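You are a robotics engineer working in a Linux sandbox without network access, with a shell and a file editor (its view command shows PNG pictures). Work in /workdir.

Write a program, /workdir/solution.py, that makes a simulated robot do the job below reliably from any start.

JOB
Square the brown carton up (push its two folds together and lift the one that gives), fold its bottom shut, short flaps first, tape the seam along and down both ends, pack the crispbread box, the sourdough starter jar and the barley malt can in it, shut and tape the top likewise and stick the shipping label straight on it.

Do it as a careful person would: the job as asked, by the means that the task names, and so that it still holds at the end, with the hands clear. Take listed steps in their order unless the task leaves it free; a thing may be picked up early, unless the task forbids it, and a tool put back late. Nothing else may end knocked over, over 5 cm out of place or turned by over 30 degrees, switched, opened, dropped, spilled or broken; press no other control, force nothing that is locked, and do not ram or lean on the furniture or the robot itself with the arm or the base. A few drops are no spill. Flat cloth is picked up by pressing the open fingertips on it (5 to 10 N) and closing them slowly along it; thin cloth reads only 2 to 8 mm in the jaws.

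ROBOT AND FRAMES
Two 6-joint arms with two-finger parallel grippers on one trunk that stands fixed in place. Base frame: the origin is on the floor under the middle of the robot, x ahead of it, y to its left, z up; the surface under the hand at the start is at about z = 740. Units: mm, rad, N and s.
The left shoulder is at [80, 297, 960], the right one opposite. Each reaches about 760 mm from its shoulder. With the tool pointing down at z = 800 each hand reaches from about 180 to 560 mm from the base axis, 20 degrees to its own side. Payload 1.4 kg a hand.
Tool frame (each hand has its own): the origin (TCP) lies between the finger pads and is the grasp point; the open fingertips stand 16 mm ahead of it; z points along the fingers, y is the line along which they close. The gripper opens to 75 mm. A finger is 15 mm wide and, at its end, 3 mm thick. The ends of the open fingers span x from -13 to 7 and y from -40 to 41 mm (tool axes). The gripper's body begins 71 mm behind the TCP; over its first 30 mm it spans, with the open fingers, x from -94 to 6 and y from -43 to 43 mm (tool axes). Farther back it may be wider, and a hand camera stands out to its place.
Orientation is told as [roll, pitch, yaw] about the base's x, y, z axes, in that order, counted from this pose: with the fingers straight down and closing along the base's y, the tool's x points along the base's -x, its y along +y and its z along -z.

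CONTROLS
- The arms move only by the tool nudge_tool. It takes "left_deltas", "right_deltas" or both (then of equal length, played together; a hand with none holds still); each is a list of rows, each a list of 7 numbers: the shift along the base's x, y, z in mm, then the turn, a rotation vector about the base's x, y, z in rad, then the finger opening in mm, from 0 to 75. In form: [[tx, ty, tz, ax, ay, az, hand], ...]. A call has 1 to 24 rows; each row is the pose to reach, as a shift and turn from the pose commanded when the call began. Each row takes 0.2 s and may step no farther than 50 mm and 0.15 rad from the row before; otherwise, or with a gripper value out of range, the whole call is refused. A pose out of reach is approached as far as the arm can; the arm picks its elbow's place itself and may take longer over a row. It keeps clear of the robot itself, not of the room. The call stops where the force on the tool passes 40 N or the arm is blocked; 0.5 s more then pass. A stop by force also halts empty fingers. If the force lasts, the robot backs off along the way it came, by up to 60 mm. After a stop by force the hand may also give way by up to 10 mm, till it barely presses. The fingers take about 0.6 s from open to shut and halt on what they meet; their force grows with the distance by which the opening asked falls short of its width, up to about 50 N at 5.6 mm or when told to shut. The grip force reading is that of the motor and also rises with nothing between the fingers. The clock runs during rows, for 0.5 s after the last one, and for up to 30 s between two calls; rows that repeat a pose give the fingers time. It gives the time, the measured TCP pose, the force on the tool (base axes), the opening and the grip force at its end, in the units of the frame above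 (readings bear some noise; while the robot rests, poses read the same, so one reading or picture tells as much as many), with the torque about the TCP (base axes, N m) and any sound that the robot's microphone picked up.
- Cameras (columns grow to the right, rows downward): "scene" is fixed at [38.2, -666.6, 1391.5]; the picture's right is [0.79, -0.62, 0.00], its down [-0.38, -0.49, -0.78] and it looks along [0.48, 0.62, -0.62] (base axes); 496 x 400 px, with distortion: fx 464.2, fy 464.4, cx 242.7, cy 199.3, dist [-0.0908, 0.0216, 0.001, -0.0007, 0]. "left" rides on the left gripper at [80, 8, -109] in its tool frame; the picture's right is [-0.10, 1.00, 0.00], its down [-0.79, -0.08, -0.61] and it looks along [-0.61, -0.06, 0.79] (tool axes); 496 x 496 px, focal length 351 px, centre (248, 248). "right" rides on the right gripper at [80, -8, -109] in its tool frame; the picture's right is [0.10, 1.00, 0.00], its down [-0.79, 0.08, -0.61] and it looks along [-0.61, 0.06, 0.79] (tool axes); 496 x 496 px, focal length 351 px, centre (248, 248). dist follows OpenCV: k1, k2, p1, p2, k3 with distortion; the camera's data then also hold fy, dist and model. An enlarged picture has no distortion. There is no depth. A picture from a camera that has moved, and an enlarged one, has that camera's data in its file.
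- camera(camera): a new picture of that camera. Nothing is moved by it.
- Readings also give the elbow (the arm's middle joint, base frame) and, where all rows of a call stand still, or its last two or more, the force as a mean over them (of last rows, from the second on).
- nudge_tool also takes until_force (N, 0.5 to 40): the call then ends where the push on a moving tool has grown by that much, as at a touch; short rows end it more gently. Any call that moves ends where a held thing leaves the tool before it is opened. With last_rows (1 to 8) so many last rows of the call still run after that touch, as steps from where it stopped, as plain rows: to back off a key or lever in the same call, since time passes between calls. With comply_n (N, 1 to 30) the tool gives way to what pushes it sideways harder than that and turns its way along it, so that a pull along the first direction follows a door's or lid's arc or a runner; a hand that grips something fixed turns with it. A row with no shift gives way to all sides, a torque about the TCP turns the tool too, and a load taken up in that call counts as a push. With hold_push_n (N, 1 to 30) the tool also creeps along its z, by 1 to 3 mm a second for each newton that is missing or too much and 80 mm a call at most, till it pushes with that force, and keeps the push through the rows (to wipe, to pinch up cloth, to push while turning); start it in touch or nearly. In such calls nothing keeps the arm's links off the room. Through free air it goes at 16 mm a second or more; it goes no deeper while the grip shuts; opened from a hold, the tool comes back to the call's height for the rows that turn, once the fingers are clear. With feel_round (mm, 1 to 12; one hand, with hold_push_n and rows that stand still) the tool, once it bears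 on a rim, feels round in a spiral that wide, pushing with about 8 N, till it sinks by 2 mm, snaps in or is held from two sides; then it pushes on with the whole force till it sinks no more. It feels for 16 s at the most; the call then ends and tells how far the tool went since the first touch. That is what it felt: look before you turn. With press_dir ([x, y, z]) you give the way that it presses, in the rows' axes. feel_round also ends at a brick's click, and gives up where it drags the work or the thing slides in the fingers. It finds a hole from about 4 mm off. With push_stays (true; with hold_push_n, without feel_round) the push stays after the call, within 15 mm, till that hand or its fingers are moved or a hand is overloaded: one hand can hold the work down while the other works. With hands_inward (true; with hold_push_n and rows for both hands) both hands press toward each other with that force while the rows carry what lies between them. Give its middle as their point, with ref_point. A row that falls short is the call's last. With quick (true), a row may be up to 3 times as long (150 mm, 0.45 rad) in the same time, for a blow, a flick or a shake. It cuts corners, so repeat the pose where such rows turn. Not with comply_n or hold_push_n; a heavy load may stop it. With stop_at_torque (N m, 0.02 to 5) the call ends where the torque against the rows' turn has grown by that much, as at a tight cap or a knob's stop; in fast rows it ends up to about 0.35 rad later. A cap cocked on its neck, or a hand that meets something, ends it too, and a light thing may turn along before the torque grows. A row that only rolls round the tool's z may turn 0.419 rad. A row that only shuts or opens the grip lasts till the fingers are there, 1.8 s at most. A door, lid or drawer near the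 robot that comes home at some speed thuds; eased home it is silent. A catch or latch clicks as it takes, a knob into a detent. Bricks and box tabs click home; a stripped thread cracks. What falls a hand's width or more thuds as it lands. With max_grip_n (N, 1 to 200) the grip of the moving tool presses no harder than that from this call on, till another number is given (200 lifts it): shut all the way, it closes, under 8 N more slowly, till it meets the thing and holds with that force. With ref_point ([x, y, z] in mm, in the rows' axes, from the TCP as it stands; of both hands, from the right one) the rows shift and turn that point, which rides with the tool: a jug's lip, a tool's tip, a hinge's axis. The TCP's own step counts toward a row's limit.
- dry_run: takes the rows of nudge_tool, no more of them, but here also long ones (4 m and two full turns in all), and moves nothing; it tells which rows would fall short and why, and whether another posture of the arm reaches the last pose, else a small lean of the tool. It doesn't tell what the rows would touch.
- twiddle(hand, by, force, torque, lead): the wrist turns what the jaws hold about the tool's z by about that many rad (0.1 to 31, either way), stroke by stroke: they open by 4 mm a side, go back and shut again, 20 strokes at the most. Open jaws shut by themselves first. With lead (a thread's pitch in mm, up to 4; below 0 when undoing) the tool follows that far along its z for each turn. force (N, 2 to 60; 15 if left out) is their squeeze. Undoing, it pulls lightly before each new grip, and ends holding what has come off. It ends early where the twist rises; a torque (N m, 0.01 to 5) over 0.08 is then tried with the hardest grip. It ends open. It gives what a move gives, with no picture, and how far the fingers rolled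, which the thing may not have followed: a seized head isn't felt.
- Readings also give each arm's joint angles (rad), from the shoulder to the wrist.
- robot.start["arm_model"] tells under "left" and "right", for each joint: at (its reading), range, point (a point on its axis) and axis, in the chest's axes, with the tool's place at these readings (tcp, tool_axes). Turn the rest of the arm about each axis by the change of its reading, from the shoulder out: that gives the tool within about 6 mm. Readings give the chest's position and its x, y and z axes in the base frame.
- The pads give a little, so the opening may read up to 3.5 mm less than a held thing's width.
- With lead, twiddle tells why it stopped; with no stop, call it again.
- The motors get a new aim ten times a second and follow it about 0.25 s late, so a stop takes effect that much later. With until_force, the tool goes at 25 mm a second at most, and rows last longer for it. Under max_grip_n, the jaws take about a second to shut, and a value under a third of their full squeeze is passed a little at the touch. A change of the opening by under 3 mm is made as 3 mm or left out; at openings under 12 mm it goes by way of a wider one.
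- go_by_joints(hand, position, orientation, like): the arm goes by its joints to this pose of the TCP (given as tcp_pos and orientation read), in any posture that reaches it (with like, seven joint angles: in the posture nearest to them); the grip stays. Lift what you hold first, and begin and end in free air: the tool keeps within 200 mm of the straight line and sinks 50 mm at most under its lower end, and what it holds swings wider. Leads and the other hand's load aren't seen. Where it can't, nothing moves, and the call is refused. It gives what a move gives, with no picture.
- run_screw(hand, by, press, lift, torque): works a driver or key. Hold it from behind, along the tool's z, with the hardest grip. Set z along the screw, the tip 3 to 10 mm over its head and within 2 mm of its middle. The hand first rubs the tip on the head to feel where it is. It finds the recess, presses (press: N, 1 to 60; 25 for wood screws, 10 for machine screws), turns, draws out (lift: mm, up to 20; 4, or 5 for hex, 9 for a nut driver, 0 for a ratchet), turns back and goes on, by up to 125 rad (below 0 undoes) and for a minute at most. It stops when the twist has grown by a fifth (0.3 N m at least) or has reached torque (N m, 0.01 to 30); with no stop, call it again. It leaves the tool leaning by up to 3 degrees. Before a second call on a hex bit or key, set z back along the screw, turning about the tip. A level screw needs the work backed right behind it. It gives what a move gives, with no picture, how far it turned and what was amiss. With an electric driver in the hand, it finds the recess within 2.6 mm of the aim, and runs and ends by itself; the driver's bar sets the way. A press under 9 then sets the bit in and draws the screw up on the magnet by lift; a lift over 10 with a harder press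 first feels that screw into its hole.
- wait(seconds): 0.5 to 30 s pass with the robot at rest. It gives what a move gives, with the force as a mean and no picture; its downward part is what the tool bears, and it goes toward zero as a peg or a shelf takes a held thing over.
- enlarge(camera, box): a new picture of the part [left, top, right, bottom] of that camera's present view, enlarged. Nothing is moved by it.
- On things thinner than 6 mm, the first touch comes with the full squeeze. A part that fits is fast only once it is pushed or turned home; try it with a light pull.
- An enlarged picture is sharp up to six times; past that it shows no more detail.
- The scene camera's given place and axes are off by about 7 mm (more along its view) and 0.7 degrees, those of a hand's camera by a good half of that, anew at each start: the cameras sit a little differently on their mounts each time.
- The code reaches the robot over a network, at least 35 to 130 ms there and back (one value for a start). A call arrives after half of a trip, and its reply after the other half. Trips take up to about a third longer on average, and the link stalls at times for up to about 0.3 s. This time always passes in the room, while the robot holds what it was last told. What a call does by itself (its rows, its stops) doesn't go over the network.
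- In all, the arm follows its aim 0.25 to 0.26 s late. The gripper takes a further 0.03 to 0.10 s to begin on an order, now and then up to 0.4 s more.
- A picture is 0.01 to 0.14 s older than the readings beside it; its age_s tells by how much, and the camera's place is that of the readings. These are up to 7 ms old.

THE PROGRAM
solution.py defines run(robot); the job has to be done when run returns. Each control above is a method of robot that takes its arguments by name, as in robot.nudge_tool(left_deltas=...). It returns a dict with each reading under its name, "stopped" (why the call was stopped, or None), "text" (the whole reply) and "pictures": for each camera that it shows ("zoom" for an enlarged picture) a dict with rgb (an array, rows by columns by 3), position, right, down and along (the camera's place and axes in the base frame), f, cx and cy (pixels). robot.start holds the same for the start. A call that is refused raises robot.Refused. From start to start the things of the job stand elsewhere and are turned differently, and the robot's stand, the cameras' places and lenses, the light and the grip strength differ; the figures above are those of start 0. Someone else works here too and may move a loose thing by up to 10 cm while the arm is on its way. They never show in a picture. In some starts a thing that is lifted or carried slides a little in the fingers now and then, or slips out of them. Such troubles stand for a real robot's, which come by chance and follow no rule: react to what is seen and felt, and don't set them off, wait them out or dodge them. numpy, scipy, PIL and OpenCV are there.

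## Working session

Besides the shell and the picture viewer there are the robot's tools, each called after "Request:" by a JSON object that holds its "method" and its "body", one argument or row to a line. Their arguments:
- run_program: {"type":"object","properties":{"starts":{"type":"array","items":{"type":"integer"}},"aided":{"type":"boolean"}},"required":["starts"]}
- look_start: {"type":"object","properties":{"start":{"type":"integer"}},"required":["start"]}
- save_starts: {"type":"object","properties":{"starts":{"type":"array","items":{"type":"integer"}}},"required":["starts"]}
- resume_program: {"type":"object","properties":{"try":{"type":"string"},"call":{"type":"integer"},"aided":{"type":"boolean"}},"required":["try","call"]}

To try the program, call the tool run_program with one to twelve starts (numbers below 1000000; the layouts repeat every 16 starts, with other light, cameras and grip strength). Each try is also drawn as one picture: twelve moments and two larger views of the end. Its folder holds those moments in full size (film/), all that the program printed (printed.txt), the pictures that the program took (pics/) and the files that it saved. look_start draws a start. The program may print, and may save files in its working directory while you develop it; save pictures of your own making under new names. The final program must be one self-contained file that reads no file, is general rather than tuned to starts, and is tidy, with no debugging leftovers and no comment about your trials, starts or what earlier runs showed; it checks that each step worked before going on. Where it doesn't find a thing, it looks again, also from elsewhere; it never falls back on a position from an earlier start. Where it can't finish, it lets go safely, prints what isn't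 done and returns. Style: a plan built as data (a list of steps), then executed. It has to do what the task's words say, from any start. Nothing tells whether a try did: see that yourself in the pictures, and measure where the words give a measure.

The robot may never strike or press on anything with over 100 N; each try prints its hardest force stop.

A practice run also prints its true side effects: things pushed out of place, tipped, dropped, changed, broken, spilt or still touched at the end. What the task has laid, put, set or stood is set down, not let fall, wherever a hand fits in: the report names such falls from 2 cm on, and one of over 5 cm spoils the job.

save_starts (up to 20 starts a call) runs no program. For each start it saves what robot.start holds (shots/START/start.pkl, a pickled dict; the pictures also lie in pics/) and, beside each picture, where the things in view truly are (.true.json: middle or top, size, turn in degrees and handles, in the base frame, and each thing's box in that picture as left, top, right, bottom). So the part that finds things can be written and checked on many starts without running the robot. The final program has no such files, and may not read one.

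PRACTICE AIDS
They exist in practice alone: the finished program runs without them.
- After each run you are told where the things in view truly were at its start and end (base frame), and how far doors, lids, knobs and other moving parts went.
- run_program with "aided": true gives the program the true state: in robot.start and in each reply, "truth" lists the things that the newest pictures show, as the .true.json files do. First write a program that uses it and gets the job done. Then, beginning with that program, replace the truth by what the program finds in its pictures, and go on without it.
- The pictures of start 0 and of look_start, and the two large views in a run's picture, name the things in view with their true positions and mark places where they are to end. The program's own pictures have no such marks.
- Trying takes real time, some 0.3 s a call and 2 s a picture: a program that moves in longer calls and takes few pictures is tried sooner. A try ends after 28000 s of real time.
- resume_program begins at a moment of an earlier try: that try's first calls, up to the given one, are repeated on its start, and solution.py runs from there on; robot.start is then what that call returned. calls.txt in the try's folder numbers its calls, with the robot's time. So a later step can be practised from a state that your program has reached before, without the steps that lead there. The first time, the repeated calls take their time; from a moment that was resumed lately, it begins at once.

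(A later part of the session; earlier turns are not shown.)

Request:
{"method": "run_program", "body": {
  "starts": [119,120,121,122,123,126,127,129,130,135],
  "aided": true
}}

```text
start 119: the program ran to its end; ended at 992 s after 555 calls; force stops 0; side effects: none; picture: runs/121_start119/film.png
truly, at the start (base frame, mm): brown carton middle [449.0, 8.0, 742.0], turned -75.0 degrees; crispbread box middle [383.0, 222.0, 773.0], turned -56.0 degrees; brown carton inside top [406.0, -4.0, 818.0], turned -75.0 degrees; sourdough starter jar middle [379.0, -444.0, 776.0], turned -20.0 degrees; barley malt can middle [421.0, -314.0, 775.0], turned 77.0 degrees; shipping label middle [620.0, 209.0, 815.0], turned -93.0 degrees; brown carton back bottom flap middle [402.0, -160.0, 751.0], turned to 0.0 degrees (shut 90.0, open 0.0); brown carton left bottom flap middle [358.0, 20.0, 748.0], turned to 0.0 degrees (shut 90.0, open 0.0); brown carton front bottom flap middle [364.0, -15.0, 742.0], turned to 0.0 degrees (shut 90.0, open 0.0); brown carton left wall middle [440.0, 42.0, 748.0], turned to 2.0 degrees (shut 90.0, open 0.0); brown carton back wall middle [488.0, -137.0, 751.0], turned to 178.0 degrees (shut 90.0, open 0.0); brown carton left top flap middle [523.0, 63.0, 748.0], turned to 0.0 degrees (shut 90.0, open 0.0); brown carton back top flap middle [574.0, -115.0, 751.0], turned to 0.0 degrees (shut 90.0, open 0.0); brown carton front top flap middle [535.0, 30.0, 742.0], turned to 0.0 degrees (shut 90.0, open 0.0)
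truly, at the end (base frame, mm): brown carton middle [414.0, 96.0, 792.0], turned 35.0 degrees; shipping label middle [442.0, 64.0, 845.0], turned -54.0 degrees; bakery door lever middle [188.0, 536.0, 1021.0], turned to -0.0 degrees (shut 0.0, open 40.0); brown carton front top flap middle [436.0, 65.0, 843.0], turned to 90.2 degrees (shut 90.0, open 0.0); brown carton left wall middle [370.0, -29.0, 792.0], turned to 87.5 degrees (shut 90.0, open 0.0); brown carton left top flap middle [400.0, -6.0, 836.0], turned to 94.3 degrees (shut 90.0, open 0.0); bakery door middle [-100.0, 536.0, 999.0], turned to 0.0 degrees (shut 0.0, open 100.0); brown carton right top flap middle [522.0, 77.0, 839.0], turned to 89.9 degrees (shut 90.0, open 0.0); brown carton back top flap middle [486.0, 6.0, 843.0], turned to 90.0 degrees (shut 90.0, open 0.0); brown carton right wall middle [552.0, 100.0, 792.0], turned to 87.5 degrees (shut 90.0, open 0.0); brown carton back wall middle [508.0, -25.0, 792.0], turned to 92.5 degrees (shut 90.0, open 0.0)
truly, parts that move: brown carton back bottom flap turns from 90 (shut) to 0 (open) degrees: 0 at the start, -1.5 to 90.7 on the way, 90 at the end; brown carton left bottom flap turns from 90 (shut) to 0 (open) degrees: 0 at the start, 0 to 172 on the way, 98.9 at the end; brown carton front bottom flap turns from 90 (shut) to 0 (open) degrees: 0 at the start, -1.5 to 90.6 on the way, 90 at the end; brown carton left wall turns from 90 (shut) to 0 (open) degrees: 2 at the start, 2 to 135 on the way, 87.5 at the end; brown carton back wall turns from 90 (shut) to 0 (open) degrees: 178 at the start, 45 to 178 on the way, 92.5 at the end; brown carton left top flap turns from 90 (shut) to 0 (open) degrees: 0 at the start, 0 to 172 on the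 way, 94.3 at the end; brown carton back top flap turns from 90 (shut) to 0 (open) degrees: 0 at the start, -2.3 to 90.3 on the way, 90 at the end; brown carton front top flap turns from 90 (shut) to 0 (open) degrees: 0 at the start, -0.7 to 90.3 on the way, 90.2 at the end

start 120: the program ran to its end; ended at 1157 s after 674 calls; force stops 0; side effects: none; picture: runs/121_start120/film.png
truly, at the start (base frame, mm): brown carton middle [409.0, 92.0, 742.0], turned -50.0 degrees; crispbread box middle [342.0, 339.0, 773.0], turned -52.0 degrees; brown carton inside top [375.0, 63.0, 818.0], turned -50.0 degrees; sourdough starter jar middle [450.0, -228.0, 776.0], turned -179.0 degrees; barley malt can middle [320.0, -235.0, 775.0], turned -104.0 degrees; shipping label middle [503.0, 473.0, 815.0], turned -58.0 degrees; brown carton front bottom flap middle [341.0, 35.0, 742.0], turned to 0.0 degrees (shut 90.0, open 0.0); brown carton left bottom flap middle [321.0, 65.0, 748.0], turned to 0.0 degrees (shut 90.0, open 0.0); brown carton left wall middle [387.0, 119.0, 748.0], turned to 2.0 degrees (shut 90.0, open 0.0); brown carton left top flap middle [452.0, 173.0, 748.0], turned to 0.0 degrees (shut 90.0, open 0.0); brown carton back bottom flap middle [436.0, -80.0, 751.0], turned to 0.0 degrees (shut 90.0, open 0.0); brown carton front top flap middle [477.0, 148.0, 742.0], turned to 0.0 degrees (shut 90.0, open 0.0); brown carton right bottom flap middle [462.0, -105.0, 744.0], turned to -0.0 degrees (shut 90.0, open 0.0); brown carton back wall middle [505.0, -24.0, 751.0], turned to 178.0 degrees (shut 90.0, open 0.0); label feeder middle [525.0, 487.0, 777.0], turned -58.0 degrees; brown carton back top flap middle [573.0,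 33.0, 751.0], turned to 0.0 degrees (shut 90.0, open 0.0)
truly, at the end (base frame, mm): brown carton middle [413.0, 95.0, 792.0], turned 30.0 degrees; shipping label middle [437.0, 62.0, 845.0], turned -59.0 degrees; brown carton front top flap middle [432.0, 62.0, 843.0], turned to 90.2 degrees (shut 90.0, open 0.0); brown carton left wall middle [358.0, -26.0, 792.0], turned to 87.4 degrees (shut 90.0, open 0.0); brown carton left top flap middle [390.0, -6.0, 837.0], turned to 93.8 degrees (shut 90.0, open 0.0); bakery door lever middle [138.0, 686.0, 1021.0], turned to -0.0 degrees (shut 0.0, open 40.0); label feeder middle [525.0, 487.0, 777.0], turned -58.0 degrees; brown carton right top flap middle [519.0, 67.0, 839.0], turned to 89.9 degrees (shut 90.0, open 0.0); brown carton back top flap middle [477.0, -1.0, 843.0], turned to 90.0 degrees (shut 90.0, open 0.0); brown carton back wall middle [496.0, -34.0, 792.0], turned to 92.6 degrees (shut 90.0, open 0.0); brown carton right wall middle [551.0, 87.0, 792.0], turned to 87.4 degrees (shut 90.0, open 0.0)
truly, parts that move: brown carton front bottom flap turns from 90 (shut) to 0 (open) degrees: 0 at the start, 0 to 90.4 on the way, 90 at the end; brown carton left bottom flap turns from 90 (shut) to 0 (open) degrees: 0 at the start, 0 to 172 on the way, 90.4 at the end; brown carton left wall turns from 90 (shut) to 0 (open) degrees: 2 at the start, 2 to 132.7 on the way, 87.4 at the end; brown carton left top flap turns from 90 (shut) to 0 (open) degrees: 0 at the start, 0 to 172 on the way, 93.8 at the end; brown carton back bottom flap turns from 90 (shut) to 0 (open) degrees: 0 at the start, 0 to 90.4 on the way, 90 at the end; brown carton front top flap turns from 90 (shut) to 0 (open) degrees: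 0 at the start, -2.1 to 90.3 on the way, 90.2 at the end; brown carton right bottom flap turns from 90 (shut) to 0 (open) degrees: -0 at the start, -0 to 172 on the way, 89.7 at the end; brown carton back wall turns from 90 (shut) to 0 (open) degrees: 178 at the start, 47.3 to 178 on the way, 92.6 at the end

start 121: the program ran to its end; ended at 1043 s after 591 calls; force stops 0; side effects: none; picture: runs/121_start121/film.png
truly, at the start (base frame, mm): crispbread box middle [437.0, 249.0, 773.0], turned 18.0 degrees; brown carton inside top [450.0, 75.0, 818.0], turned -90.0 degrees; sourdough starter jar middle [375.0, -225.0, 776.0], turned 55.0 degrees; barley malt can middle [377.0, -396.0, 775.0], turned -156.0 degrees; shipping label middle [570.0, 345.0, 815.0], turned -90.0 degrees; brown carton back bottom flap middle [406.0, -75.0, 751.0], turned to 0.0 degrees (shut 90.0, open 0.0); brown carton right bottom flap middle [410.0, -110.0, 744.0], turned to -0.0 degrees (shut 90.0, open 0.0); brown carton left bottom flap middle [410.0, 110.0, 748.0], turned to 0.0 degrees (shut 90.0, open 0.0); brown carton front bottom flap middle [406.0, 75.0, 742.0], turned to 0.0 degrees (shut 90.0, open 0.0); brown carton back wall middle [495.0, -75.0, 751.0], turned to 178.0 degrees (shut 90.0, open 0.0); brown carton left wall middle [495.0, 110.0, 748.0], turned to 2.0 degrees (shut 90.0, open 0.0); brown carton left top flap middle [580.0, 110.0, 748.0], turned to 0.0 degrees (shut 90.0, open 0.0); brown carton back top flap middle [584.0, -75.0, 751.0], turned to 0.0 degrees (shut 90.0, open 0.0); brown carton front top flap middle [584.0, 75.0, 742.0], turned to 0.0 degrees (shut 90.0, open 0.0); label feeder middle [596.0, 345.0, 777.0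], turned -90.0 degrees; bakery door lever middle [189.0, 586.0, 1021.0], turned to -0.0 degrees (shut 0.0, open 40.0)
truly, at the end (base frame, mm): brown carton middle [409.0, 100.0, 792.0], turned 32.0 degrees; shipping label middle [435.0, 63.0, 845.0], turned -58.0 degrees; bakery door lever middle [189.0, 586.0, 1021.0], turned to -0.0 degrees (shut 0.0, open 40.0); brown carton front top flap middle [430.0, 68.0, 843.0], turned to 90.2 degrees (shut 90.0, open 0.0); brown carton left wall middle [358.0, -23.0, 792.0], turned to 87.5 degrees (shut 90.0, open 0.0); brown carton left top flap middle [389.0, -1.0, 836.0], turned to 94.1 degrees (shut 90.0, open 0.0); brown carton right top flap middle [516.0, 75.0, 839.0], turned to 89.9 degrees (shut 90.0, open 0.0); label feeder middle [596.0, 345.0, 777.0], turned -90.0 degrees; brown carton back top flap middle [476.0, 6.0, 843.0], turned to 90.1 degrees (shut 90.0, open 0.0); bakery door middle [-100.0, 586.0, 999.0], turned to 0.0 degrees (shut 0.0, open 100.0); brown carton right wall middle [548.0, 96.0, 792.0], turned to 87.5 degrees (shut 90.0, open 0.0); brown carton back wall middle [496.0, -27.0, 792.0], turned to 92.5 degrees (shut 90.0, open 0.0)
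truly, parts that move: brown carton back bottom flap turns from 90 (shut) to 0 (open) degrees: 0 at the start, -1.5 to 90.4 on the way, 90 at the end; brown carton right bottom flap turns from 90 (shut) to 0 (open) degrees: -0 at the start, -0 to 172 on the way, 89.9 at the end; brown carton left bottom flap turns from 90 (shut) to 0 (open) degrees: 0 at the start, 0 to 172 on the way, 91.3 at the end; brown carton front bottom flap turns from 90 (shut) to 0 (open) degrees: 0 at the start, -1.5 to 90.5 on the way, 90 at the end; brown carton back wall turns from 90 (shut) to 0 (open) degrees: 178 at the start, 45 to 178 on the way, 92.5 at the end; brown carton left wall turns from 90 (shut) to 0 (open) degrees: 2 at the start, 2 to 135 on the way, 87.5 at the end; brown carton left top flap turns from 90 (shut) to 0 (open) degrees: 0 at the start, 0 to 172 on the way, 94.1 at the end; brown carton back top flap turns from 90 (shut) to 0 (open) degrees: 0 at the start, -1.3 to 90.3 on the way, 90.1 at the end

start 122: the program ran to its end; ended at 1069 s after 610 calls; force stops 0; side effects: none; picture: runs/121_start122/film.png
truly, at the start (base frame, mm): brown carton middle [497.0, 164.0, 742.0], turned 6.0 degrees; crispbread box middle [433.0, 345.0, 773.0], turned 110.0 degrees; brown carton inside top [501.0, 119.0, 818.0], turned 6.0 degrees; sourdough starter jar middle [494.0, -192.0, 776.0], turned 125.0 degrees; barley malt can middle [506.0, -285.0, 775.0], turned -123.0 degrees; shipping label middle [620.0, 385.0, 815.0], turned -89.0 degrees; brown carton left top flap middle [454.0, 245.0, 748.0], turned to 0.0 degrees (shut 90.0, open 0.0); brown carton left wall middle [462.0, 160.0, 748.0], turned to 2.0 degrees (shut 90.0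, open 0.0); brown carton front top flap middle [488.0, 252.0, 742.0], turned to 0.0 degrees (shut 90.0, open 0.0); brown carton left bottom flap middle [470.0, 76.0, 748.0], turned to 0.0 degrees (shut 90.0, open 0.0); brown carton front bottom flap middle [506.0, 75.0, 742.0], turned to 0.0 degrees (shut 90.0, open 0.0); bakery door lever middle [238.0, 636.0, 1021.0], turned to -0.0 degrees (shut 0.0, open 40.0); brown carton back top flap middle [637.0, 267.0, 751.0], turned to 0.0 degrees (shut 90.0, open 0.0); brown carton back wall middle [646.0, 178.0, 751.0], turned to 178.0 degrees (shut 90.0, open 0.0); label feeder middle [646.0, 385.0, 777.0], turned -89.0 degrees; brown carton back bottom flap middle [655.0, 90.0, 751.0], turned to 0.0 degrees (shut 90.0, open 0.0)
truly, at the end (base frame, mm): brown carton middle [410.0, 96.0, 792.0], turned 31.0 degrees; shipping label middle [433.0, 61.0, 845.0], turned -59.0 degrees; bakery door lever middle [238.0, 636.0, 1021.0], turned to -0.0 degrees (shut 0.0, open 40.0); brown carton front top flap middle [430.0, 63.0, 843.0], turned to 90.2 degrees (shut 90.0, open 0.0); brown carton left wall middle [357.0, -26.0, 792.0], turned to 87.5 degrees (shut 90.0, open 0.0); brown carton left top flap middle [389.0, -5.0, 837.0], turned to 93.8 degrees (shut 90.0, open 0.0); brown carton front bottom flap middle [430.0, 63.0, 742.0], turned to 90.0 degrees (shut 90.0, open 0.0); brown carton right top flap middle [516.0, 69.0, 839.0], turned to 89.9 degrees (shut 90.0, open 0.0); brown carton back top flap middle [475.0, 1.0, 843.0], turned to 90.1 degrees (shut 90.0, open 0.0); bakery door middle [-50.0, 636.0, 999.0], turned to 0.0 degrees (shut 0.0, open 100.0); brown carton right wall middle [548.0, 90.0, 792.0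], turned to 87.5 degrees (shut 90.0, open 0.0); brown carton back wall middle [495.0, -32.0, 792.0], turned to 92.5 degrees (shut 90.0, open 0.0)
truly, parts that move: brown carton left top flap turns from 90 (shut) to 0 (open) degrees: 0 at the start, 0 to 172 on the way, 93.8 at the end; brown carton left wall turns from 90 (shut) to 0 (open) degrees: 2 at the start, 2 to 135 on the way, 87.5 at the end; brown carton front top flap turns from 90 (shut) to 0 (open) degrees: 0 at the start, -3.2 to 90.4 on the way, 90.2 at the end; brown carton left bottom flap turns from 90 (shut) to 0 (open) degrees: 0 at the start, 0 to 172 on the way, 91.8 at the end; brown carton front bottom flap turns from 90 (shut) to 0 (open) degrees: 0 at the start, 0 to 90.5 on the way, 90 at the end; bakery door lever turns from 0 (shut) to 40 (open) degrees: -0 at the start, -0 to -0 on the way, -0 at the end; brown carton back top flap turns from 90 (shut) to 0 (open) degrees: 0 at the start, -0.6 to 90.3 on the way, 90.1 at the end; brown carton back wall turns from 90 (shut) to 0 (open) degrees: 178 at the start, 45 to 178 on the way, 92.5 at the end

start 123: the program ran to its end; ended at 1096 s after 592 calls; force stops 0; side effects: none; picture: runs/121_start123/film.png
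truly, at the start (base frame, mm): brown carton middle [469.0, 126.0, 742.0], turned -26.0 degrees; crispbread box middle [379.0, 398.0, 773.0], turned -132.0 degrees; brown carton inside top [449.0, 86.0, 818.0], turned -26.0 degrees; sourdough starter jar middle [426.0, -380.0, 776.0], turned -8.0 degrees; barley malt can middle [475.0, -271.0, 775.0], turned -49.0 degrees; shipping label middle [526.0, 392.0, 815.0], turned -113.0 degrees; brown carton left bottom flap middle [400.0, 65.0, 748.0], turned to 0.0 degrees (shut 90.0, open 0.0); brown carton front bottom flap middle [430.0, 46.0, 742.0], turned to 0.1 degrees (shut 90.0, open 0.0); bakery door middle [-100.0, 636.0, 999.0], turned to 0.0 degrees (shut 0.0, open 100.0); brown carton left wall middle [438.0, 141.0, 748.0], turned to 2.0 degrees (shut 90.0, open 0.0); label feeder middle [550.0, 382.0, 777.0], turned -113.0 degrees; brown carton back bottom flap middle [564.0, -21.0, 751.0], turned to 0.0 degrees (shut 90.0, open 0.0); brown carton right bottom flap middle [597.0, -33.0, 744.0], turned to -0.0 degrees (shut 90.0, open 0.0); brown carton left top flap middle [476.0, 217.0, 748.0], turned to 0.0 degrees (shut 90.0, open 0.0); brown carton back wall middle [603.0, 59.0, 751.0], turned to 178.0 degrees (shut 90.0, open 0.0)
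truly, at the end (base frame, mm): brown carton middle [410.0, 98.0, 792.0], turned 32.0 degrees; shipping label middle [438.0, 64.0, 845.0], turned -57.0 degrees; bakery door lever middle [189.0, 636.0, 1021.0], turned to -0.0 degrees (shut 0.0, open 40.0); brown carton front top flap middle [430.0, 65.0, 843.0], turned to 90.2 degrees (shut 90.0, open 0.0); brown carton left wall middle [358.0, -25.0, 792.0], turned to 87.5 degrees (shut 90.0, open 0.0); label feeder middle [551.0, 381.0, 777.0], turned -113.0 degrees; brown carton left top flap middle [389.0, -3.0, 836.0], turned to 95.3 degrees (shut 90.0, open 0.0); brown carton right top flap middle [517.0, 72.0, 839.0], turned to 89.9 degrees (shut 90.0, open 0.0); brown carton back top flap middle [476.0, 3.0, 843.0], turned to 90.0 degrees (shut 90.0, open 0.0); brown carton right wall middle [548.0, 93.0, 792.0], turned to 87.5 degrees (shut 90.0, open 0.0); brown carton back wall middle [496.0, -29.0, 792.0], turned to 92.5 degrees (shut 90.0, open 0.0)
truly, parts that move: brown carton left bottom flap turns from 90 (shut) to 0 (open) degrees: 0 at the start, 0 to 172 on the way, 91.7 at the end; brown carton front bottom flap turns from 90 (shut) to 0 (open) degrees: 0.1 at the start, -0.2 to 90.5 on the way, 90 at the end; bakery door turns from 0 (shut) to 100 (open) degrees: 0 at the start, 0 to 0 on the way, 0 at the end; brown carton left wall turns from 90 (shut) to 0 (open) degrees: 2 at the start, 2 to 135 on the way, 87.5 at the end; brown carton back bottom flap turns from 90 (shut) to 0 (open) degrees: 0 at the start, 0 to 90.5 on the way, 90 at the end; brown carton right bottom flap turns from 90 (shut) to 0 (open) degrees: -0 at the start, -0.1 to 172 on the way, 89.7 at the end; brown carton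 left top flap turns from 90 (shut) to 0 (open) degrees: 0 at the start, 0 to 172 on the way, 95.3 at the end; brown carton back wall turns from 90 (shut) to 0 (open) degrees: 178 at the start, 45 to 178 on the way, 92.5 at the end

start 126: the program ran to its end; ended at 1056 s after 593 calls; force stops 0; side effects: none; picture: runs/121_start126/film.png
truly, at the start (base frame, mm): brown carton middle [458.0, -85.0, 742.0], turned -20.0 degrees; crispbread box middle [396.0, 181.0, 773.0], turned -168.0 degrees; brown carton inside top [443.0, -127.0, 818.0], turned -20.0 degrees; sourdough starter jar middle [424.0, -490.0, 776.0], turned -91.0 degrees; barley malt can middle [426.0, -266.0, 775.0], turned 50.0 degrees; shipping label middle [610.0, 327.0, 815.0], turned -97.0 degrees; brown carton left bottom flap middle [396.0, -153.0, 748.0], turned to 0.0 degrees (shut 90.0, open 0.0); brown carton front bottom flap middle [428.0, -168.0, 742.0], turned to 0.0 degrees (shut 90.0, open 0.0); brown carton left top flap middle [454.0, 7.0, 748.0], turned to 0.0 degrees (shut 90.0, open 0.0); brown carton left wall middle [425.0, -73.0, 748.0], turned to 2.0 degrees (shut 90.0, open 0.0); brown carton front top flap middle [488.0, -1.0, 742.0], turned to 0.0 degrees (shut 90.0, open 0.0); brown carton back bottom flap middle [569.0, -219.0, 751.0], turned to 0.0 degrees (shut 90.0, open 0.0); brown carton right bottom flap middle [603.0, -227.0, 744.0], turned to -0.0 degrees (shut 90.0, open 0.0); brown carton back wall middle [599.0, -135.0, 751.0], turned to 178.0 degrees (shut 90.0, open 0.0); brown carton back top flap middle [629.0, -52.0, 751.0], turned to 0.0 degrees (shut 90.0, open 0.0)
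truly, at the end (base frame, mm): brown carton middle [412.0, 95.0, 792.0], turned 31.0 degrees; shipping label middle [441.0, 61.0, 845.0], turned -59.0 degrees; bakery door lever middle [188.0, 536.0, 1021.0], turned to -0.0 degrees (shut 0.0, open 40.0); brown carton front top flap middle [432.0, 63.0, 843.0], turned to 90.2 degrees (shut 90.0, open 0.0); brown carton left wall middle [358.0, -26.0, 792.0], turned to 87.5 degrees (shut 90.0, open 0.0); brown carton left top flap middle [390.0, -5.0, 836.0], turned to 94.7 degrees (shut 90.0, open 0.0); bakery door middle [-100.0, 536.0, 999.0], turned to 0.0 degrees (shut 0.0, open 100.0); brown carton right top flap middle [518.0, 67.0, 839.0], turned to 89.9 degrees (shut 90.0, open 0.0); brown carton back top flap middle [477.0, 0.0, 843.0], turned to 90.0 degrees (shut 90.0, open 0.0); brown carton right wall middle [550.0, 88.0, 792.0], turned to 87.5 degrees (shut 90.0, open 0.0); brown carton back wall middle [496.0, -33.0, 792.0], turned to 92.5 degrees (shut 90.0, open 0.0); label feeder middle [636.0, 324.0, 777.0], turned -97.0 degrees
truly, parts that move: brown carton left bottom flap turns from 90 (shut) to 0 (open) degrees: 0 at the start, -0.3 to 172 on the way, 90.9 at the end; brown carton front bottom flap turns from 90 (shut) to 0 (open) degrees: 0 at the start, -0.2 to 90.4 on the way, 90 at the end; brown carton left top flap turns from 90 (shut) to 0 (open) degrees: 0 at the start, 0 to 172 on the way, 94.7 at the end; brown carton left wall turns from 90 (shut) to 0 (open) degrees: 2 at the start, 2 to 135 on the way, 87.5 at the end; brown carton front top flap turns from 90 (shut) to 0 (open) degrees: 0 at the start, -1 to 90.4 on the way, 90.2 at the end; brown carton back bottom flap turns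 from 90 (shut) to 0 (open) degrees: 0 at the start, -0.1 to 90.4 on the way, 90 at the end; brown carton right bottom flap turns from 90 (shut) to 0 (open) degrees: -0 at the start, -0.1 to 172 on the way, 89.7 at the end; brown carton back wall turns from 90 (shut) to 0 (open) degrees: 178 at the start, 45 to 178 on the way, 92.5 at the end

start 127: the program ran to its end; ended at 989 s after 539 calls; force stops 1, the hardest at 41 N; side effects: none; picture: runs/121_start127/film.png
truly, at the start (base frame, mm): brown carton middle [481.0, 179.0, 742.0], turned -83.0 degrees; crispbread box middle [445.0, 465.0, 773.0], turned 142.0 degrees; brown carton inside top [437.0, 174.0, 818.0], turned -83.0 degrees; sourdough starter jar middle [436.0, -206.0, 776.0], turned -59.0 degrees; barley malt can middle [430.0, -399.0, 775.0], turned -1.0 degrees; shipping label middle [552.0, 446.0, 815.0], turned -100.0 degrees; brown carton left bottom flap middle [392.0, 204.0, 748.0], turned to 0.0 degrees (shut 90.0, open 0.0); brown carton back bottom flap middle [410.0, 20.0, 751.0], turned to 0.0 degrees (shut 90.0, open 0.0); brown carton right bottom flap middle [418.0, -15.0, 744.0], turned to -0.0 degrees (shut 90.0, open 0.0); brown carton front bottom flap middle [393.0, 168.0, 742.0], turned to 0.0 degrees (shut 90.0, open 0.0); brown carton left wall middle [477.0, 214.0, 748.0], turned to 2.0 degrees (shut 90.0, open 0.0); brown carton back wall middle [498.0, 30.0, 751.0], turned to 178.0 degrees (shut 90.0, open 0.0); brown carton left top flap middle [561.0, 224.0, 748.0], turned to 0.0 degrees (shut 90.0, open 0.0); brown carton right wall middle [502.0, -5.0, 744.0], turned to 2.0 degrees (shut 90.0, open 0.0); label feeder middle [577.0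, 442.0, 777.0], turned -100.0 degrees; bakery door lever middle [238.0, 636.0, 1021.0], turned to -0.0 degrees (shut 0.0, open 40.0)
truly, at the end (base frame, mm): brown carton middle [411.0, 95.0, 792.0], turned 32.0 degrees; shipping label middle [552.0, 446.0, 815.0], turned -100.0 degrees; brown carton left top flap middle [391.0, -7.0, 836.0], turned to 94.9 degrees (shut 90.0, open 0.0); brown carton front top flap middle [432.0, 62.0, 843.0], turned to 90.2 degrees (shut 90.0, open 0.0); brown carton left wall middle [360.0, -28.0, 792.0], turned to 87.5 degrees (shut 90.0, open 0.0); brown carton back top flap middle [478.0, 0.0, 843.0], turned to 90.3 degrees (shut 90.0, open 0.0); brown carton front bottom flap middle [432.0, 62.0, 742.0], turned to 90.0 degrees (shut 90.0, open 0.0); brown carton back wall middle [498.0, -32.0, 792.0], turned to 92.5 degrees (shut 90.0, open 0.0); brown carton right wall middle [550.0, 90.0, 792.0], turned to 87.5 degrees (shut 90.0, open 0.0)
truly, parts that move: brown carton left bottom flap turns from 90 (shut) to 0 (open) degrees: 0 at the start, 0 to 172 on the way, 91.2 at the end; brown carton back bottom flap turns from 90 (shut) to 0 (open) degrees: 0 at the start, -1.1 to 90.5 on the way, 90 at the end; brown carton right bottom flap turns from 90 (shut) to 0 (open) degrees: -0 at the start, -0 to 172 on the way, 89.7 at the end; brown carton front bottom flap turns from 90 (shut) to 0 (open) degrees: 0 at the start, -1.4 to 90.5 on the way, 90 at the end; brown carton left wall turns from 90 (shut) to 0 (open) degrees: 2 at the start, 2 to 135 on the way, 87.5 at the end; brown carton back wall turns from 90 (shut) to 0 (open) degrees: 178 at the start, 45 to 178 on the way, 92.5 at the end; brown carton left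 top flap turns from 90 (shut) to 0 (open) degrees: 0 at the start, 0 to 172 on the way, 94.9 at the end; brown carton right wall turns from 90 (shut) to 0 (open) degrees: 2 at the start, 2 to 135 on the way, 87.5 at the end

start 129: the program ran to its end; ended at 985 s after 541 calls; force stops 0; side effects: none; picture: runs/121_start129/film.png
truly, at the start (base frame, mm): crispbread box middle [357.0, 365.0, 773.0], turned -40.0 degrees; brown carton inside top [420.0, 162.0, 818.0], turned -115.0 degrees; sourdough starter jar middle [366.0, -210.0, 776.0], turned 36.0 degrees; barley malt can middle [324.0, -418.0, 775.0], turned -119.0 degrees; shipping label middle [572.0, 384.0, 815.0], turned -74.0 degrees; brown carton right bottom flap middle [306.0, 11.0, 744.0], turned to -0.0 degrees (shut 90.0, open 0.0); brown carton back bottom flap middle [317.0, 44.0, 751.0], turned to 0.0 degrees (shut 90.0, open 0.0); brown carton right wall middle [383.0, -25.0, 744.0], turned to 2.0 degrees (shut 90.0, open 0.0); brown carton back wall middle [398.0, 7.0, 751.0], turned to 178.0 degrees (shut 90.0, open 0.0); brown carton left bottom flap middle [398.0, 211.0, 748.0], turned to 0.0 degrees (shut 90.0, open 0.0); brown carton front bottom flap middle [380.0, 180.0, 742.0], turned to 0.0 degrees (shut 90.0, open 0.0); brown carton back top flap middle [479.0, -30.0, 751.0], turned to 0.0 degrees (shut 90.0, open 0.0); brown carton left wall middle [475.0, 175.0, 748.0], turned to 2.0 degrees (shut 90.0, open 0.0); brown carton left top flap middle [552.0, 140.0, 748.0], turned to 0.0 degrees (shut 90.0, open 0.0); brown carton front top flap middle [541.0, 106.0, 742.0], turned to 0.0 degrees (shut 90.0, open 0.0); label feeder middle [597.0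, 391.0, 777.0], turned -74.0 degrees
truly, at the end (base frame, mm): brown carton middle [409.0, 101.0, 792.0], turned 32.0 degrees; shipping label middle [433.0, 71.0, 845.0], turned -57.0 degrees; bakery door lever middle [138.0, 636.0, 1021.0], turned to -0.0 degrees (shut 0.0, open 40.0); brown carton front top flap middle [429.0, 69.0, 843.0], turned to 90.2 degrees (shut 90.0, open 0.0); brown carton left wall middle [357.0, -21.0, 792.0], turned to 87.5 degrees (shut 90.0, open 0.0); brown carton left top flap middle [389.0, 0.0, 836.0], turned to 94.0 degrees (shut 90.0, open 0.0); brown carton right top flap middle [516.0, 75.0, 839.0], turned to 89.9 degrees (shut 90.0, open 0.0); brown carton back top flap middle [475.0, 7.0, 843.0], turned to 90.0 degrees (shut 90.0, open 0.0); label feeder middle [597.0, 391.0, 777.0], turned -74.0 degrees; brown carton left bottom flap middle [389.0, 0.0, 747.0], turned to 91.8 degrees (shut 90.0, open 0.0); brown carton right wall middle [547.0, 97.0, 792.0], turned to 87.5 degrees (shut 90.0, open 0.0); brown carton back wall middle [495.0, -26.0, 792.0], turned to 92.5 degrees (shut 90.0, open 0.0); red tape gun middle [605.0, -313.0, 769.0], turned -8.0 degrees
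truly, parts that move: brown carton right bottom flap turns from 90 (shut) to 0 (open) degrees: -0 at the start, -0 to 172 on the way, 89.7 at the end; brown carton back bottom flap turns from 90 (shut) to 0 (open) degrees: 0 at the start, -1.5 to 90.5 on the way, 90 at the end; brown carton right wall turns from 90 (shut) to 0 (open) degrees: 2 at the start, 2 to 135 on the way, 87.5 at the end; brown carton back wall turns from 90 (shut) to 0 (open) degrees: 178 at the start, 45 to 178 on the way, 92.5 at the end; brown carton left bottom flap turns from 90 (shut) to 0 (open) degrees: 0 at the start, 0 to 172 on the way, 91.8 at the end; brown carton front bottom flap turns from 90 (shut) to 0 (open) degrees: 0 at the start, -1.5 to 90.5 on the way, 90 at the end; brown carton back top flap turns from 90 (shut) to 0 (open) degrees: 0 at the start, -1.5 to 90.3 on the way, 90 at the end; brown carton left wall turns from 90 (shut) to 0 (open) degrees: 2 at the start, 2 to 135 on the way, 87.5 at the end

start 130: the program ran to its end; ended at 999 s after 565 calls; force stops 0; side effects: none; picture: runs/121_start130/film.png
truly, at the start (base frame, mm): crispbread box middle [320.0, 155.0, 773.0], turned -69.0 degrees; brown carton inside top [438.0, 64.0, 818.0], turned -100.0 degrees; sourdough starter jar middle [389.0, -239.0, 776.0], turned 128.0 degrees; barley malt can middle [314.0, -437.0, 775.0], turned -77.0 degrees; shipping label middle [560.0, 319.0, 815.0], turned -61.0 degrees; brown carton left bottom flap middle [404.0, 105.0, 748.0], turned to 0.0 degrees (shut 90.0, open 0.0); brown carton front bottom flap middle [395.0, 71.0, 742.0], turned to 0.0 degrees (shut 90.0, open 0.0); brown carton left wall middle [488.0, 91.0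, 748.0], turned to 2.0 degrees (shut 90.0, open 0.0); brown carton back bottom flap middle [370.0, -77.0, 751.0], turned to 0.0 degrees (shut 90.0, open 0.0); brown carton right bottom flap middle [368.0, -112.0, 744.0], turned to -0.0 degrees (shut 90.0, open 0.0); brown carton back wall middle [457.0, -92.0, 751.0], turned to 178.0 degrees (shut 90.0, open 0.0); brown carton left top flap middle [572.0, 77.0, 748.0], turned to 0.0 degrees (shut 90.0, open 0.0); brown carton front top flap middle [570.0, 41.0, 742.0], turned to 0.0 degrees (shut 90.0, open 0.0); brown carton right wall middle [451.0, -126.0, 744.0], turned to 2.0 degrees (shut 90.0, open 0.0); label feeder middle [582.0, 332.0, 777.0], turned -61.0 degrees; brown carton back top flap middle [545.0, -106.0, 751.0], turned to 0.0 degrees (shut 90.0, open 0.0)
truly, at the end (base frame, mm): brown carton middle [413.0, 98.0, 792.0], turned 31.0 degrees; shipping label middle [440.0, 64.0, 845.0], turned -59.0 degrees; bakery door lever middle [138.0, 536.0, 1021.0], turned to -0.0 degrees (shut 0.0, open 40.0); brown carton front top flap middle [433.0, 65.0, 843.0], turned to 90.2 degrees (shut 90.0, open 0.0); brown carton left wall middle [361.0, -24.0, 792.0], turned to 87.4 degrees (shut 90.0, open 0.0); brown carton left top flap middle [393.0, -3.0, 837.0], turned to 93.2 degrees (shut 90.0, open 0.0); label feeder middle [582.0, 332.0, 777.0], turned -61.0 degrees; brown carton right top flap middle [520.0, 71.0, 839.0], turned to 89.9 degrees (shut 90.0, open 0.0); brown carton back top flap middle [479.0, 3.0, 843.0], turned to 90.1 degrees (shut 90.0, open 0.0); brown carton right wall middle [552.0, 93.0, 792.0], turned to 87.4 degrees (shut 90.0, open 0.0); brown carton back wall middle [499.0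, -30.0, 792.0], turned to 92.6 degrees (shut 90.0, open 0.0); bakery door middle [-150.0, 536.0, 999.0], turned to 0.0 degrees (shut 0.0, open 100.0); red tape gun middle [605.0, -416.0, 769.0], turned 9.0 degrees
truly, parts that move: brown carton left bottom flap turns from 90 (shut) to 0 (open) degrees: 0 at the start, 0 to 172 on the way, 90.4 at the end; brown carton front bottom flap turns from 90 (shut) to 0 (open) degrees: 0 at the start, -1.5 to 90.4 on the way, 90 at the end; brown carton left wall turns from 90 (shut) to 0 (open) degrees: 2 at the start, 2 to 135 on the way, 87.4 at the end; brown carton back bottom flap turns from 90 (shut) to 0 (open) degrees: 0 at the start, -1.5 to 90.4 on the way, 90 at the end; brown carton right bottom flap turns from 90 (shut) to 0 (open) degrees: -0 at the start, -0 to 172 on the way, 89.9 at the end; brown carton back wall turns from 90 (shut) to 0 (open) degrees: 178 at the start, 45 to 178 on the way, 92.6 at the end; brown carton left top flap turns from 90 (shut) to 0 (open) degrees: 0 at the start, 0 to 172 on the way, 93.2 at the end; brown carton front top flap turns from 90 (shut) to 0 (open) degrees: 0 at the start, -1.2 to 90.4 on the way, 90.2 at the end

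start 135: the program ran to its end; ended at 993 s after 561 calls; force stops 0; side effects: none; picture: runs/121_start135/film.png
truly, at the start (base frame, mm): brown carton middle [449.0, 7.0, 742.0], turned -75.0 degrees; crispbread box middle [383.0, 222.0, 773.0], turned -56.0 degrees; brown carton inside top [406.0, -4.0, 818.0], turned -75.0 degrees; sourdough starter jar middle [379.0, -444.0, 776.0], turned -20.0 degrees; barley malt can middle [421.0, -314.0, 775.0], turned 77.0 degrees; shipping label middle [620.0, 209.0, 815.0], turned -93.0 degrees; brown carton back bottom flap middle [402.0, -160.0, 751.0], turned to 0.0 degrees (shut 90.0, open 0.0); brown carton left bottom flap middle [358.0, 20.0, 748.0], turned to 0.0 degrees (shut 90.0, open 0.0); brown carton back wall middle [488.0, -137.0, 751.0], turned to 178.0 degrees (shut 90.0, open 0.0); brown carton right wall middle [497.0, -172.0, 744.0], turned to 2.0 degrees (shut 90.0, open 0.0); brown carton front bottom flap middle [364.0, -15.0, 742.0], turned to 0.0 degrees (shut 90.0, open 0.0); brown carton left wall middle [440.0, 41.0, 748.0], turned to 2.0 degrees (shut 90.0, open 0.0); brown carton right top flap middle [579.0, -150.0, 744.0], turned to -0.0 degrees (shut 90.0, open 0.0); brown carton back top flap middle [574.0, -115.0, 751.0], turned to 0.0 degrees (shut 90.0, open 0.0); brown carton left top flap middle [523.0, 63.0, 748.0], turned to 0.0 degrees (shut 90.0, open 0.0); brown carton front top flap middle [535.0, 30.0, 742.0], turned to 0.0 degrees (shut 90.0, open 0.0)
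truly, at the end (base frame, mm): brown carton middle [413.0, 98.0, 792.0], turned 34.0 degrees; shipping label middle [440.0, 69.0, 845.0], turned -55.0 degrees; brown carton front top flap middle [435.0, 66.0, 843.0], turned to 90.2 degrees (shut 90.0, open 0.0); brown carton left wall middle [367.0, -27.0, 792.0], turned to 87.5 degrees (shut 90.0, open 0.0); brown carton left top flap middle [398.0, -4.0, 837.0], turned to 93.5 degrees (shut 90.0, open 0.0); bakery door middle [-100.0, 536.0, 999.0], turned to 0.0 degrees (shut 0.0, open 100.0); brown carton right top flap middle [521.0, 77.0, 839.0], turned to 89.9 degrees (shut 90.0, open 0.0); brown carton back top flap middle [484.0, 6.0, 843.0], turned to 90.0 degrees (shut 90.0, open 0.0); brown carton right wall middle [552.0, 99.0, 792.0], turned to 87.5 degrees (shut 90.0, open 0.0); brown carton back wall middle [505.0, -25.0, 792.0], turned to 92.5 degrees (shut 90.0, open 0.0)
truly, parts that move: brown carton back bottom flap turns from 90 (shut) to 0 (open) degrees: 0 at the start, -1.2 to 90.7 on the way, 90 at the end; brown carton left bottom flap turns from 90 (shut) to 0 (open) degrees: 0 at the start, 0 to 172 on the way, 99 at the end; brown carton back wall turns from 90 (shut) to 0 (open) degrees: 178 at the start, 45 to 178 on the way, 92.5 at the end; brown carton right wall turns from 90 (shut) to 0 (open) degrees: 2 at the start, 2 to 135 on the way, 87.5 at the end; brown carton front bottom flap turns from 90 (shut) to 0 (open) degrees: 0 at the start, -1 to 90.7 on the way, 90 at the end; brown carton left wall turns from 90 (shut) to 0 (open) degrees: 2 at the start, 2 to 135 on the way, 87.5 at the end; brown carton right top flap turns from 90 (shut) to 0 (open) degrees: -0 at the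 start, -0 to 105.8 on the way, 89.9 at the end; brown carton back top flap turns from 90 (shut) to 0 (open) degrees: 0 at the start, -1.5 to 90.3 on the way, 90 at the end
```

```bash
cd /workdir; dev/brief 121
```

```text
#### 121_start119
== step 0 after call 0 clock 0.0 real 0 find the things
== step 24 after call 555 clock 991.8 real 1675 END
   before step 4: fold 88    before step 5: fold 87 
    goods crispbread box [-2.3 4.3 29.0] [456.0, 37.0, 777.0] y-55.0 t0
    goods sourdough starter jar [80.1 44.1 36.0] [502.0, 116.0, 784.0] y45.0 t0
    goods barley malt can [53.3 -22.3 35.0] [517.0, 46.0, 783.0] y95.0 t0
[554] see shipping label [443.0 65.2 844.9] yaw 35.7 | err [1.0 1.2 -0.1] yaw -54.0 tilt 0 m=0.70 moved 2
#### 121_start120
== step 0 after call 0 clock 0.0 real 0 find the things
TROUBLE 3 Trouble('the carton is not square') square_up:1769
   recovered; held {} packed set()
TROUBLE 3 Trouble('the carton is not square') square_up:1769
   recovered; held {} packed set()
[622] see shipping label NOT FOUND; expected shipping label [439.1 61.3 844.9] yaw 30.3 | err [-63.9 -411.7 29.9] yaw -58.0 tilt 0
== step 24 after call 674 clock 1156.9 real 1867 END
   before step 4: fold 88    before step 5: fold 88 
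    goods crispbread box [-2.3 -0.0 29.0] [452.0, 29.0, 777.0] y-61.0 t0
    goods sourdough starter jar [76.0 41.9 35.0] [498.0, 105.0, 783.0] y-115.0 t0
    goods barley malt can [54.9 -21.2 34.0] [512.0, 40.0, 782.0] y-14.0 t0
[673] see shipping label [438.8 62.6 844.9] yaw 30.5 | err [1.8 0.6 -0.1] yaw -59.0 tilt 0 m=0.70 moved 3
#### 121_start121
== step 0 after call 0 clock 0.0 real 0 find the things
[28] find barley malt can m=0.58
[305] see sourdough starter jar NOT FOUND; expected sourdough starter jar [422.5 -337.7 776.0] yaw 0.0 | err [2.5 -0.7 0.0] yaw 56.0 tilt 0
[305] find sourdough starter jar None
  [401] >> stopped in row 7 (right hand): the arm was blocked (hand on something outside); the commanded pose is now the measured one
  [406] >> stopped in row 10 (right hand): the arm was blocked (hand on something outside); the commanded pose is now the measured one
  [411] >> stopped in row 3 (right hand): the arm was blocked (hand on something outside); the commanded pose is now the measured one
[539] see shipping label NOT FOUND; expected shipping label [436.5 66.5 844.9] yaw 32.2 | err [-133.5 -278.5 29.9] yaw -90.0 tilt 0
== step 24 after call 591 clock 1043.2 real 1781 END
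   before step 4: fold 88    before step 5: fold 88 
    goods crispbread box [-2.8 0.3 29.0] [450.0, 35.0, 777.0] y-59.0 t0
    goods sourdough starter jar [76.8 44.9 35.0] [494.0, 115.0, 783.0] y94.0 t0
    goods barley malt can [51.4 -20.5 34.0] [507.0, 46.0, 782.0] y-79.0 t0
[590] see shipping label [436.0 64.3 844.9] yaw 32.4 | err [1.0 1.3 -0.1] yaw -58.0 tilt 0 m=0.82 moved 1
#### 121_start122
== step 0 after call 0 clock 0.0 real 0 find the things
== step 24 after call 610 clock 1068.7 real 1788 END
   before step 4: fold 89    before step 5: fold 88 
    goods crispbread box [-3.3 2.4 29.0] [448.0, 32.0, 777.0] y121.0 t0
    goods sourdough starter jar [75.9 41.9 35.0] [495.0, 107.0, 783.0] y135.0 t0
    goods barley malt can [49.0 -21.3 34.0] [505.0, 39.0, 782.0] y-91.0 t0
[609] see shipping label [434.9 62.5 844.9] yaw 31.3 | err [1.9 1.5 -0.1] yaw -59.0 tilt 0 m=0.74 moved 2
#### 121_start123
== step 0 after call 0 clock 0.0 real 0 find the things
[26] find crispbread box m=0.57
  [427] >> stopped in row 1 (right hand): the arm was blocked; the commanded pose is now the measured one
  [429] >> stopped in row 1 (right hand): the arm was blocked; the commanded pose is now the measured one
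  [431] >> stopped in row 1 (right hand): the arm was blocked; the commanded pose is now the measured one
  [433] >> stopped in row 1 (right hand): the arm was blocked; the commanded pose is now the measured one
[539] see shipping label NOT FOUND; expected shipping label [436.9 62.9 844.9] yaw 31.9 | err [-89.1 -329.1 29.9] yaw -113.0 tilt 0
== step 24 after call 592 clock 1095.8 real 1771 END
   before step 4: fold 89    before step 5: fold 89 
    goods crispbread box [-6.0 1.8 29.0] [448.0, 32.0, 777.0] y121.0 t0
    goods sourdough starter jar [75.9 41.9 35.0] [497.0, 109.0, 783.0] y48.0 t0
    goods barley malt can [50.4 -21.0 34.0] [508.0, 42.0, 782.0] y-3.0 t0
[591] see shipping label [438.6 64.0 844.9] yaw 32.8 | err [0.6 -0.0 -0.1] yaw -57.0 tilt 0 m=0.74 moved 3
#### 121_start126
== step 0 after call 0 clock 0.0 real 0 find the things
[539] see shipping label NOT FOUND; expected shipping label [436.6 62.9 844.9] yaw 31.0 | err [-173.4 -264.1 29.9] yaw -97.0 tilt 0
== step 24 after call 593 clock 1055.9 real 1767 END
   before step 4: fold 88    before step 5: fold 88 
    goods crispbread box [-6.9 -2.0 29.0] [449.0, 26.0, 777.0] y120.0 t0
    goods sourdough starter jar [75.0 46.0 35.0] [495.0, 109.0, 783.0] y-25.0 t0
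    goods barley malt can [52.3 -19.7 34.0] [509.0, 41.0, 782.0] y126.0 t0
[592] see shipping label [441.3 63.2 844.9] yaw 30.6 | err [0.3 2.2 -0.1] yaw -59.0 tilt 0 m=0.78 moved 5
#### 121_start127
== step 0 after call 0 clock 0.0 real 0 find the things
  [496] >> stopped in row 2 (left hand): the force on the tool passed its limit at 41 N (the readings are from after the stop); the commanded pose is now the measured one
TROUBLE 21 Trouble('stopped in row 2 (left hand): the force on the tool passed its limit at 41 N (the readings are from after the stop)') after_stop:507 < run:489 < run_stages:2681 < grip:520 < take_l
Could not lay the label on the carton: stopped in row 2 (left hand): the force on the tool passed its limit at 41 N (the readings are from after the stop).
   recovered; held {'left': 'shipping label'} packed {'crispbread box', 'barley malt can', 'sourdough starter jar'}
[512] see shipping label NOT FOUND; expected shipping label [437.4 57.5 844.9] yaw 32.0 | err [-114.6 -388.5 29.9] yaw -100.0 tilt 0
TROUBLE 21 Trouble('the fingers have missed the label') lay_label:2419
   recovered; held {} packed {'crispbread box', 'barley malt can', 'sourdough starter jar'}
[538] see shipping label NOT FOUND; expected shipping label [437.3 57.8 844.9] yaw 32.0 | err [-114.7 -388.2 29.9] yaw -100.0 tilt 0
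TROUBLE 21 Trouble('the fingers have missed the label') lay_label:2419
== step 99 after call 539 clock 988.5 real 1625 END FAILED
   before step 4: fold 88    before step 5: fold 87 
    goods crispbread box [-5.6 -0.4 29.0] [450.0, 27.0, 777.0] y122.0 t0
    goods sourdough starter jar [73.0 42.5 35.0] [494.0, 105.0, 783.0] y33.0 t0
    goods barley malt can [47.5 -22.9 34.0] [507.0, 36.0, 782.0] y44.0 t0
[538] see shipping label NOT FOUND; expected shipping label [437.3 57.8 844.9] yaw 32.0 | err [-114.7 -388.2 29.9] yaw -100.0 tilt 0
#### 121_start129
== step 0 after call 0 clock 0.0 real 0 find the things
== step 24 after call 541 clock 984.9 real 1703 END
   before step 4: fold 86    before step 5: fold 85 
    goods crispbread box [-10.7 -0.1 29.0] [445.0, 30.0, 777.0] y-58.0 t0
    goods sourdough starter jar [71.7 44.5 35.0] [492.0, 111.0, 783.0] y157.0 t0
    goods barley malt can [48.7 -20.0 34.0] [506.0, 44.0, 782.0] y-28.0 t0
[540] see shipping label [407.1 52.7 844.9] yaw 32.6 | err [-25.9 -18.3 -0.1] yaw -57.0 tilt 0 m=0.75 moved 31
#### 121_start130
== step 0 after call 0 clock 0.0 real 0 find the things
[26] find crispbread box m=0.57
[27] find sourdough starter jar m=0.51
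[513] see shipping label NOT FOUND; expected shipping label [440.4 63.7 844.9] yaw 32.1 | err [-119.6 -255.3 29.9] yaw -61.0 tilt 0
== step 24 after call 565 clock 998.6 real 1733 END
   before step 4: fold 88    before step 5: fold 86 
    goods crispbread box [-4.1 3.0 29.0] [451.0, 33.0, 777.0] y-58.0 t0
    goods sourdough starter jar [77.5 44.5 35.0] [499.0, 111.0, 783.0] y-114.0 t0
    goods barley malt can [50.7 -22.4 34.0] [511.0, 40.0, 782.0] y14.0 t0
[564] see shipping label [441.7 63.7 844.9] yaw 31.6 | err [1.7 -0.3 -0.1] yaw -59.0 tilt 0 m=0.79 moved 2
#### 121_start135
== step 0 after call 0 clock 0.0 real 0 find the things
== step 24 after call 561 clock 992.9 real 1711 END
   before step 4: fold 88    before step 5: fold 88 
    goods crispbread box [-4.0 2.6 29.0] [453.0, 35.0, 777.0] y-57.0 t0
    goods sourdough starter jar [79.3 43.4 36.0] [500.0, 115.0, 784.0] y40.0 t1
    goods barley malt can [52.6 -20.5 35.0] [513.0, 47.0, 783.0] y109.0 t1
[560] see shipping label [441.3 69.9 844.9] yaw 34.4 | err [1.3 0.9 -0.1] yaw -55.0 tilt 0 m=0.69 moved 6
```

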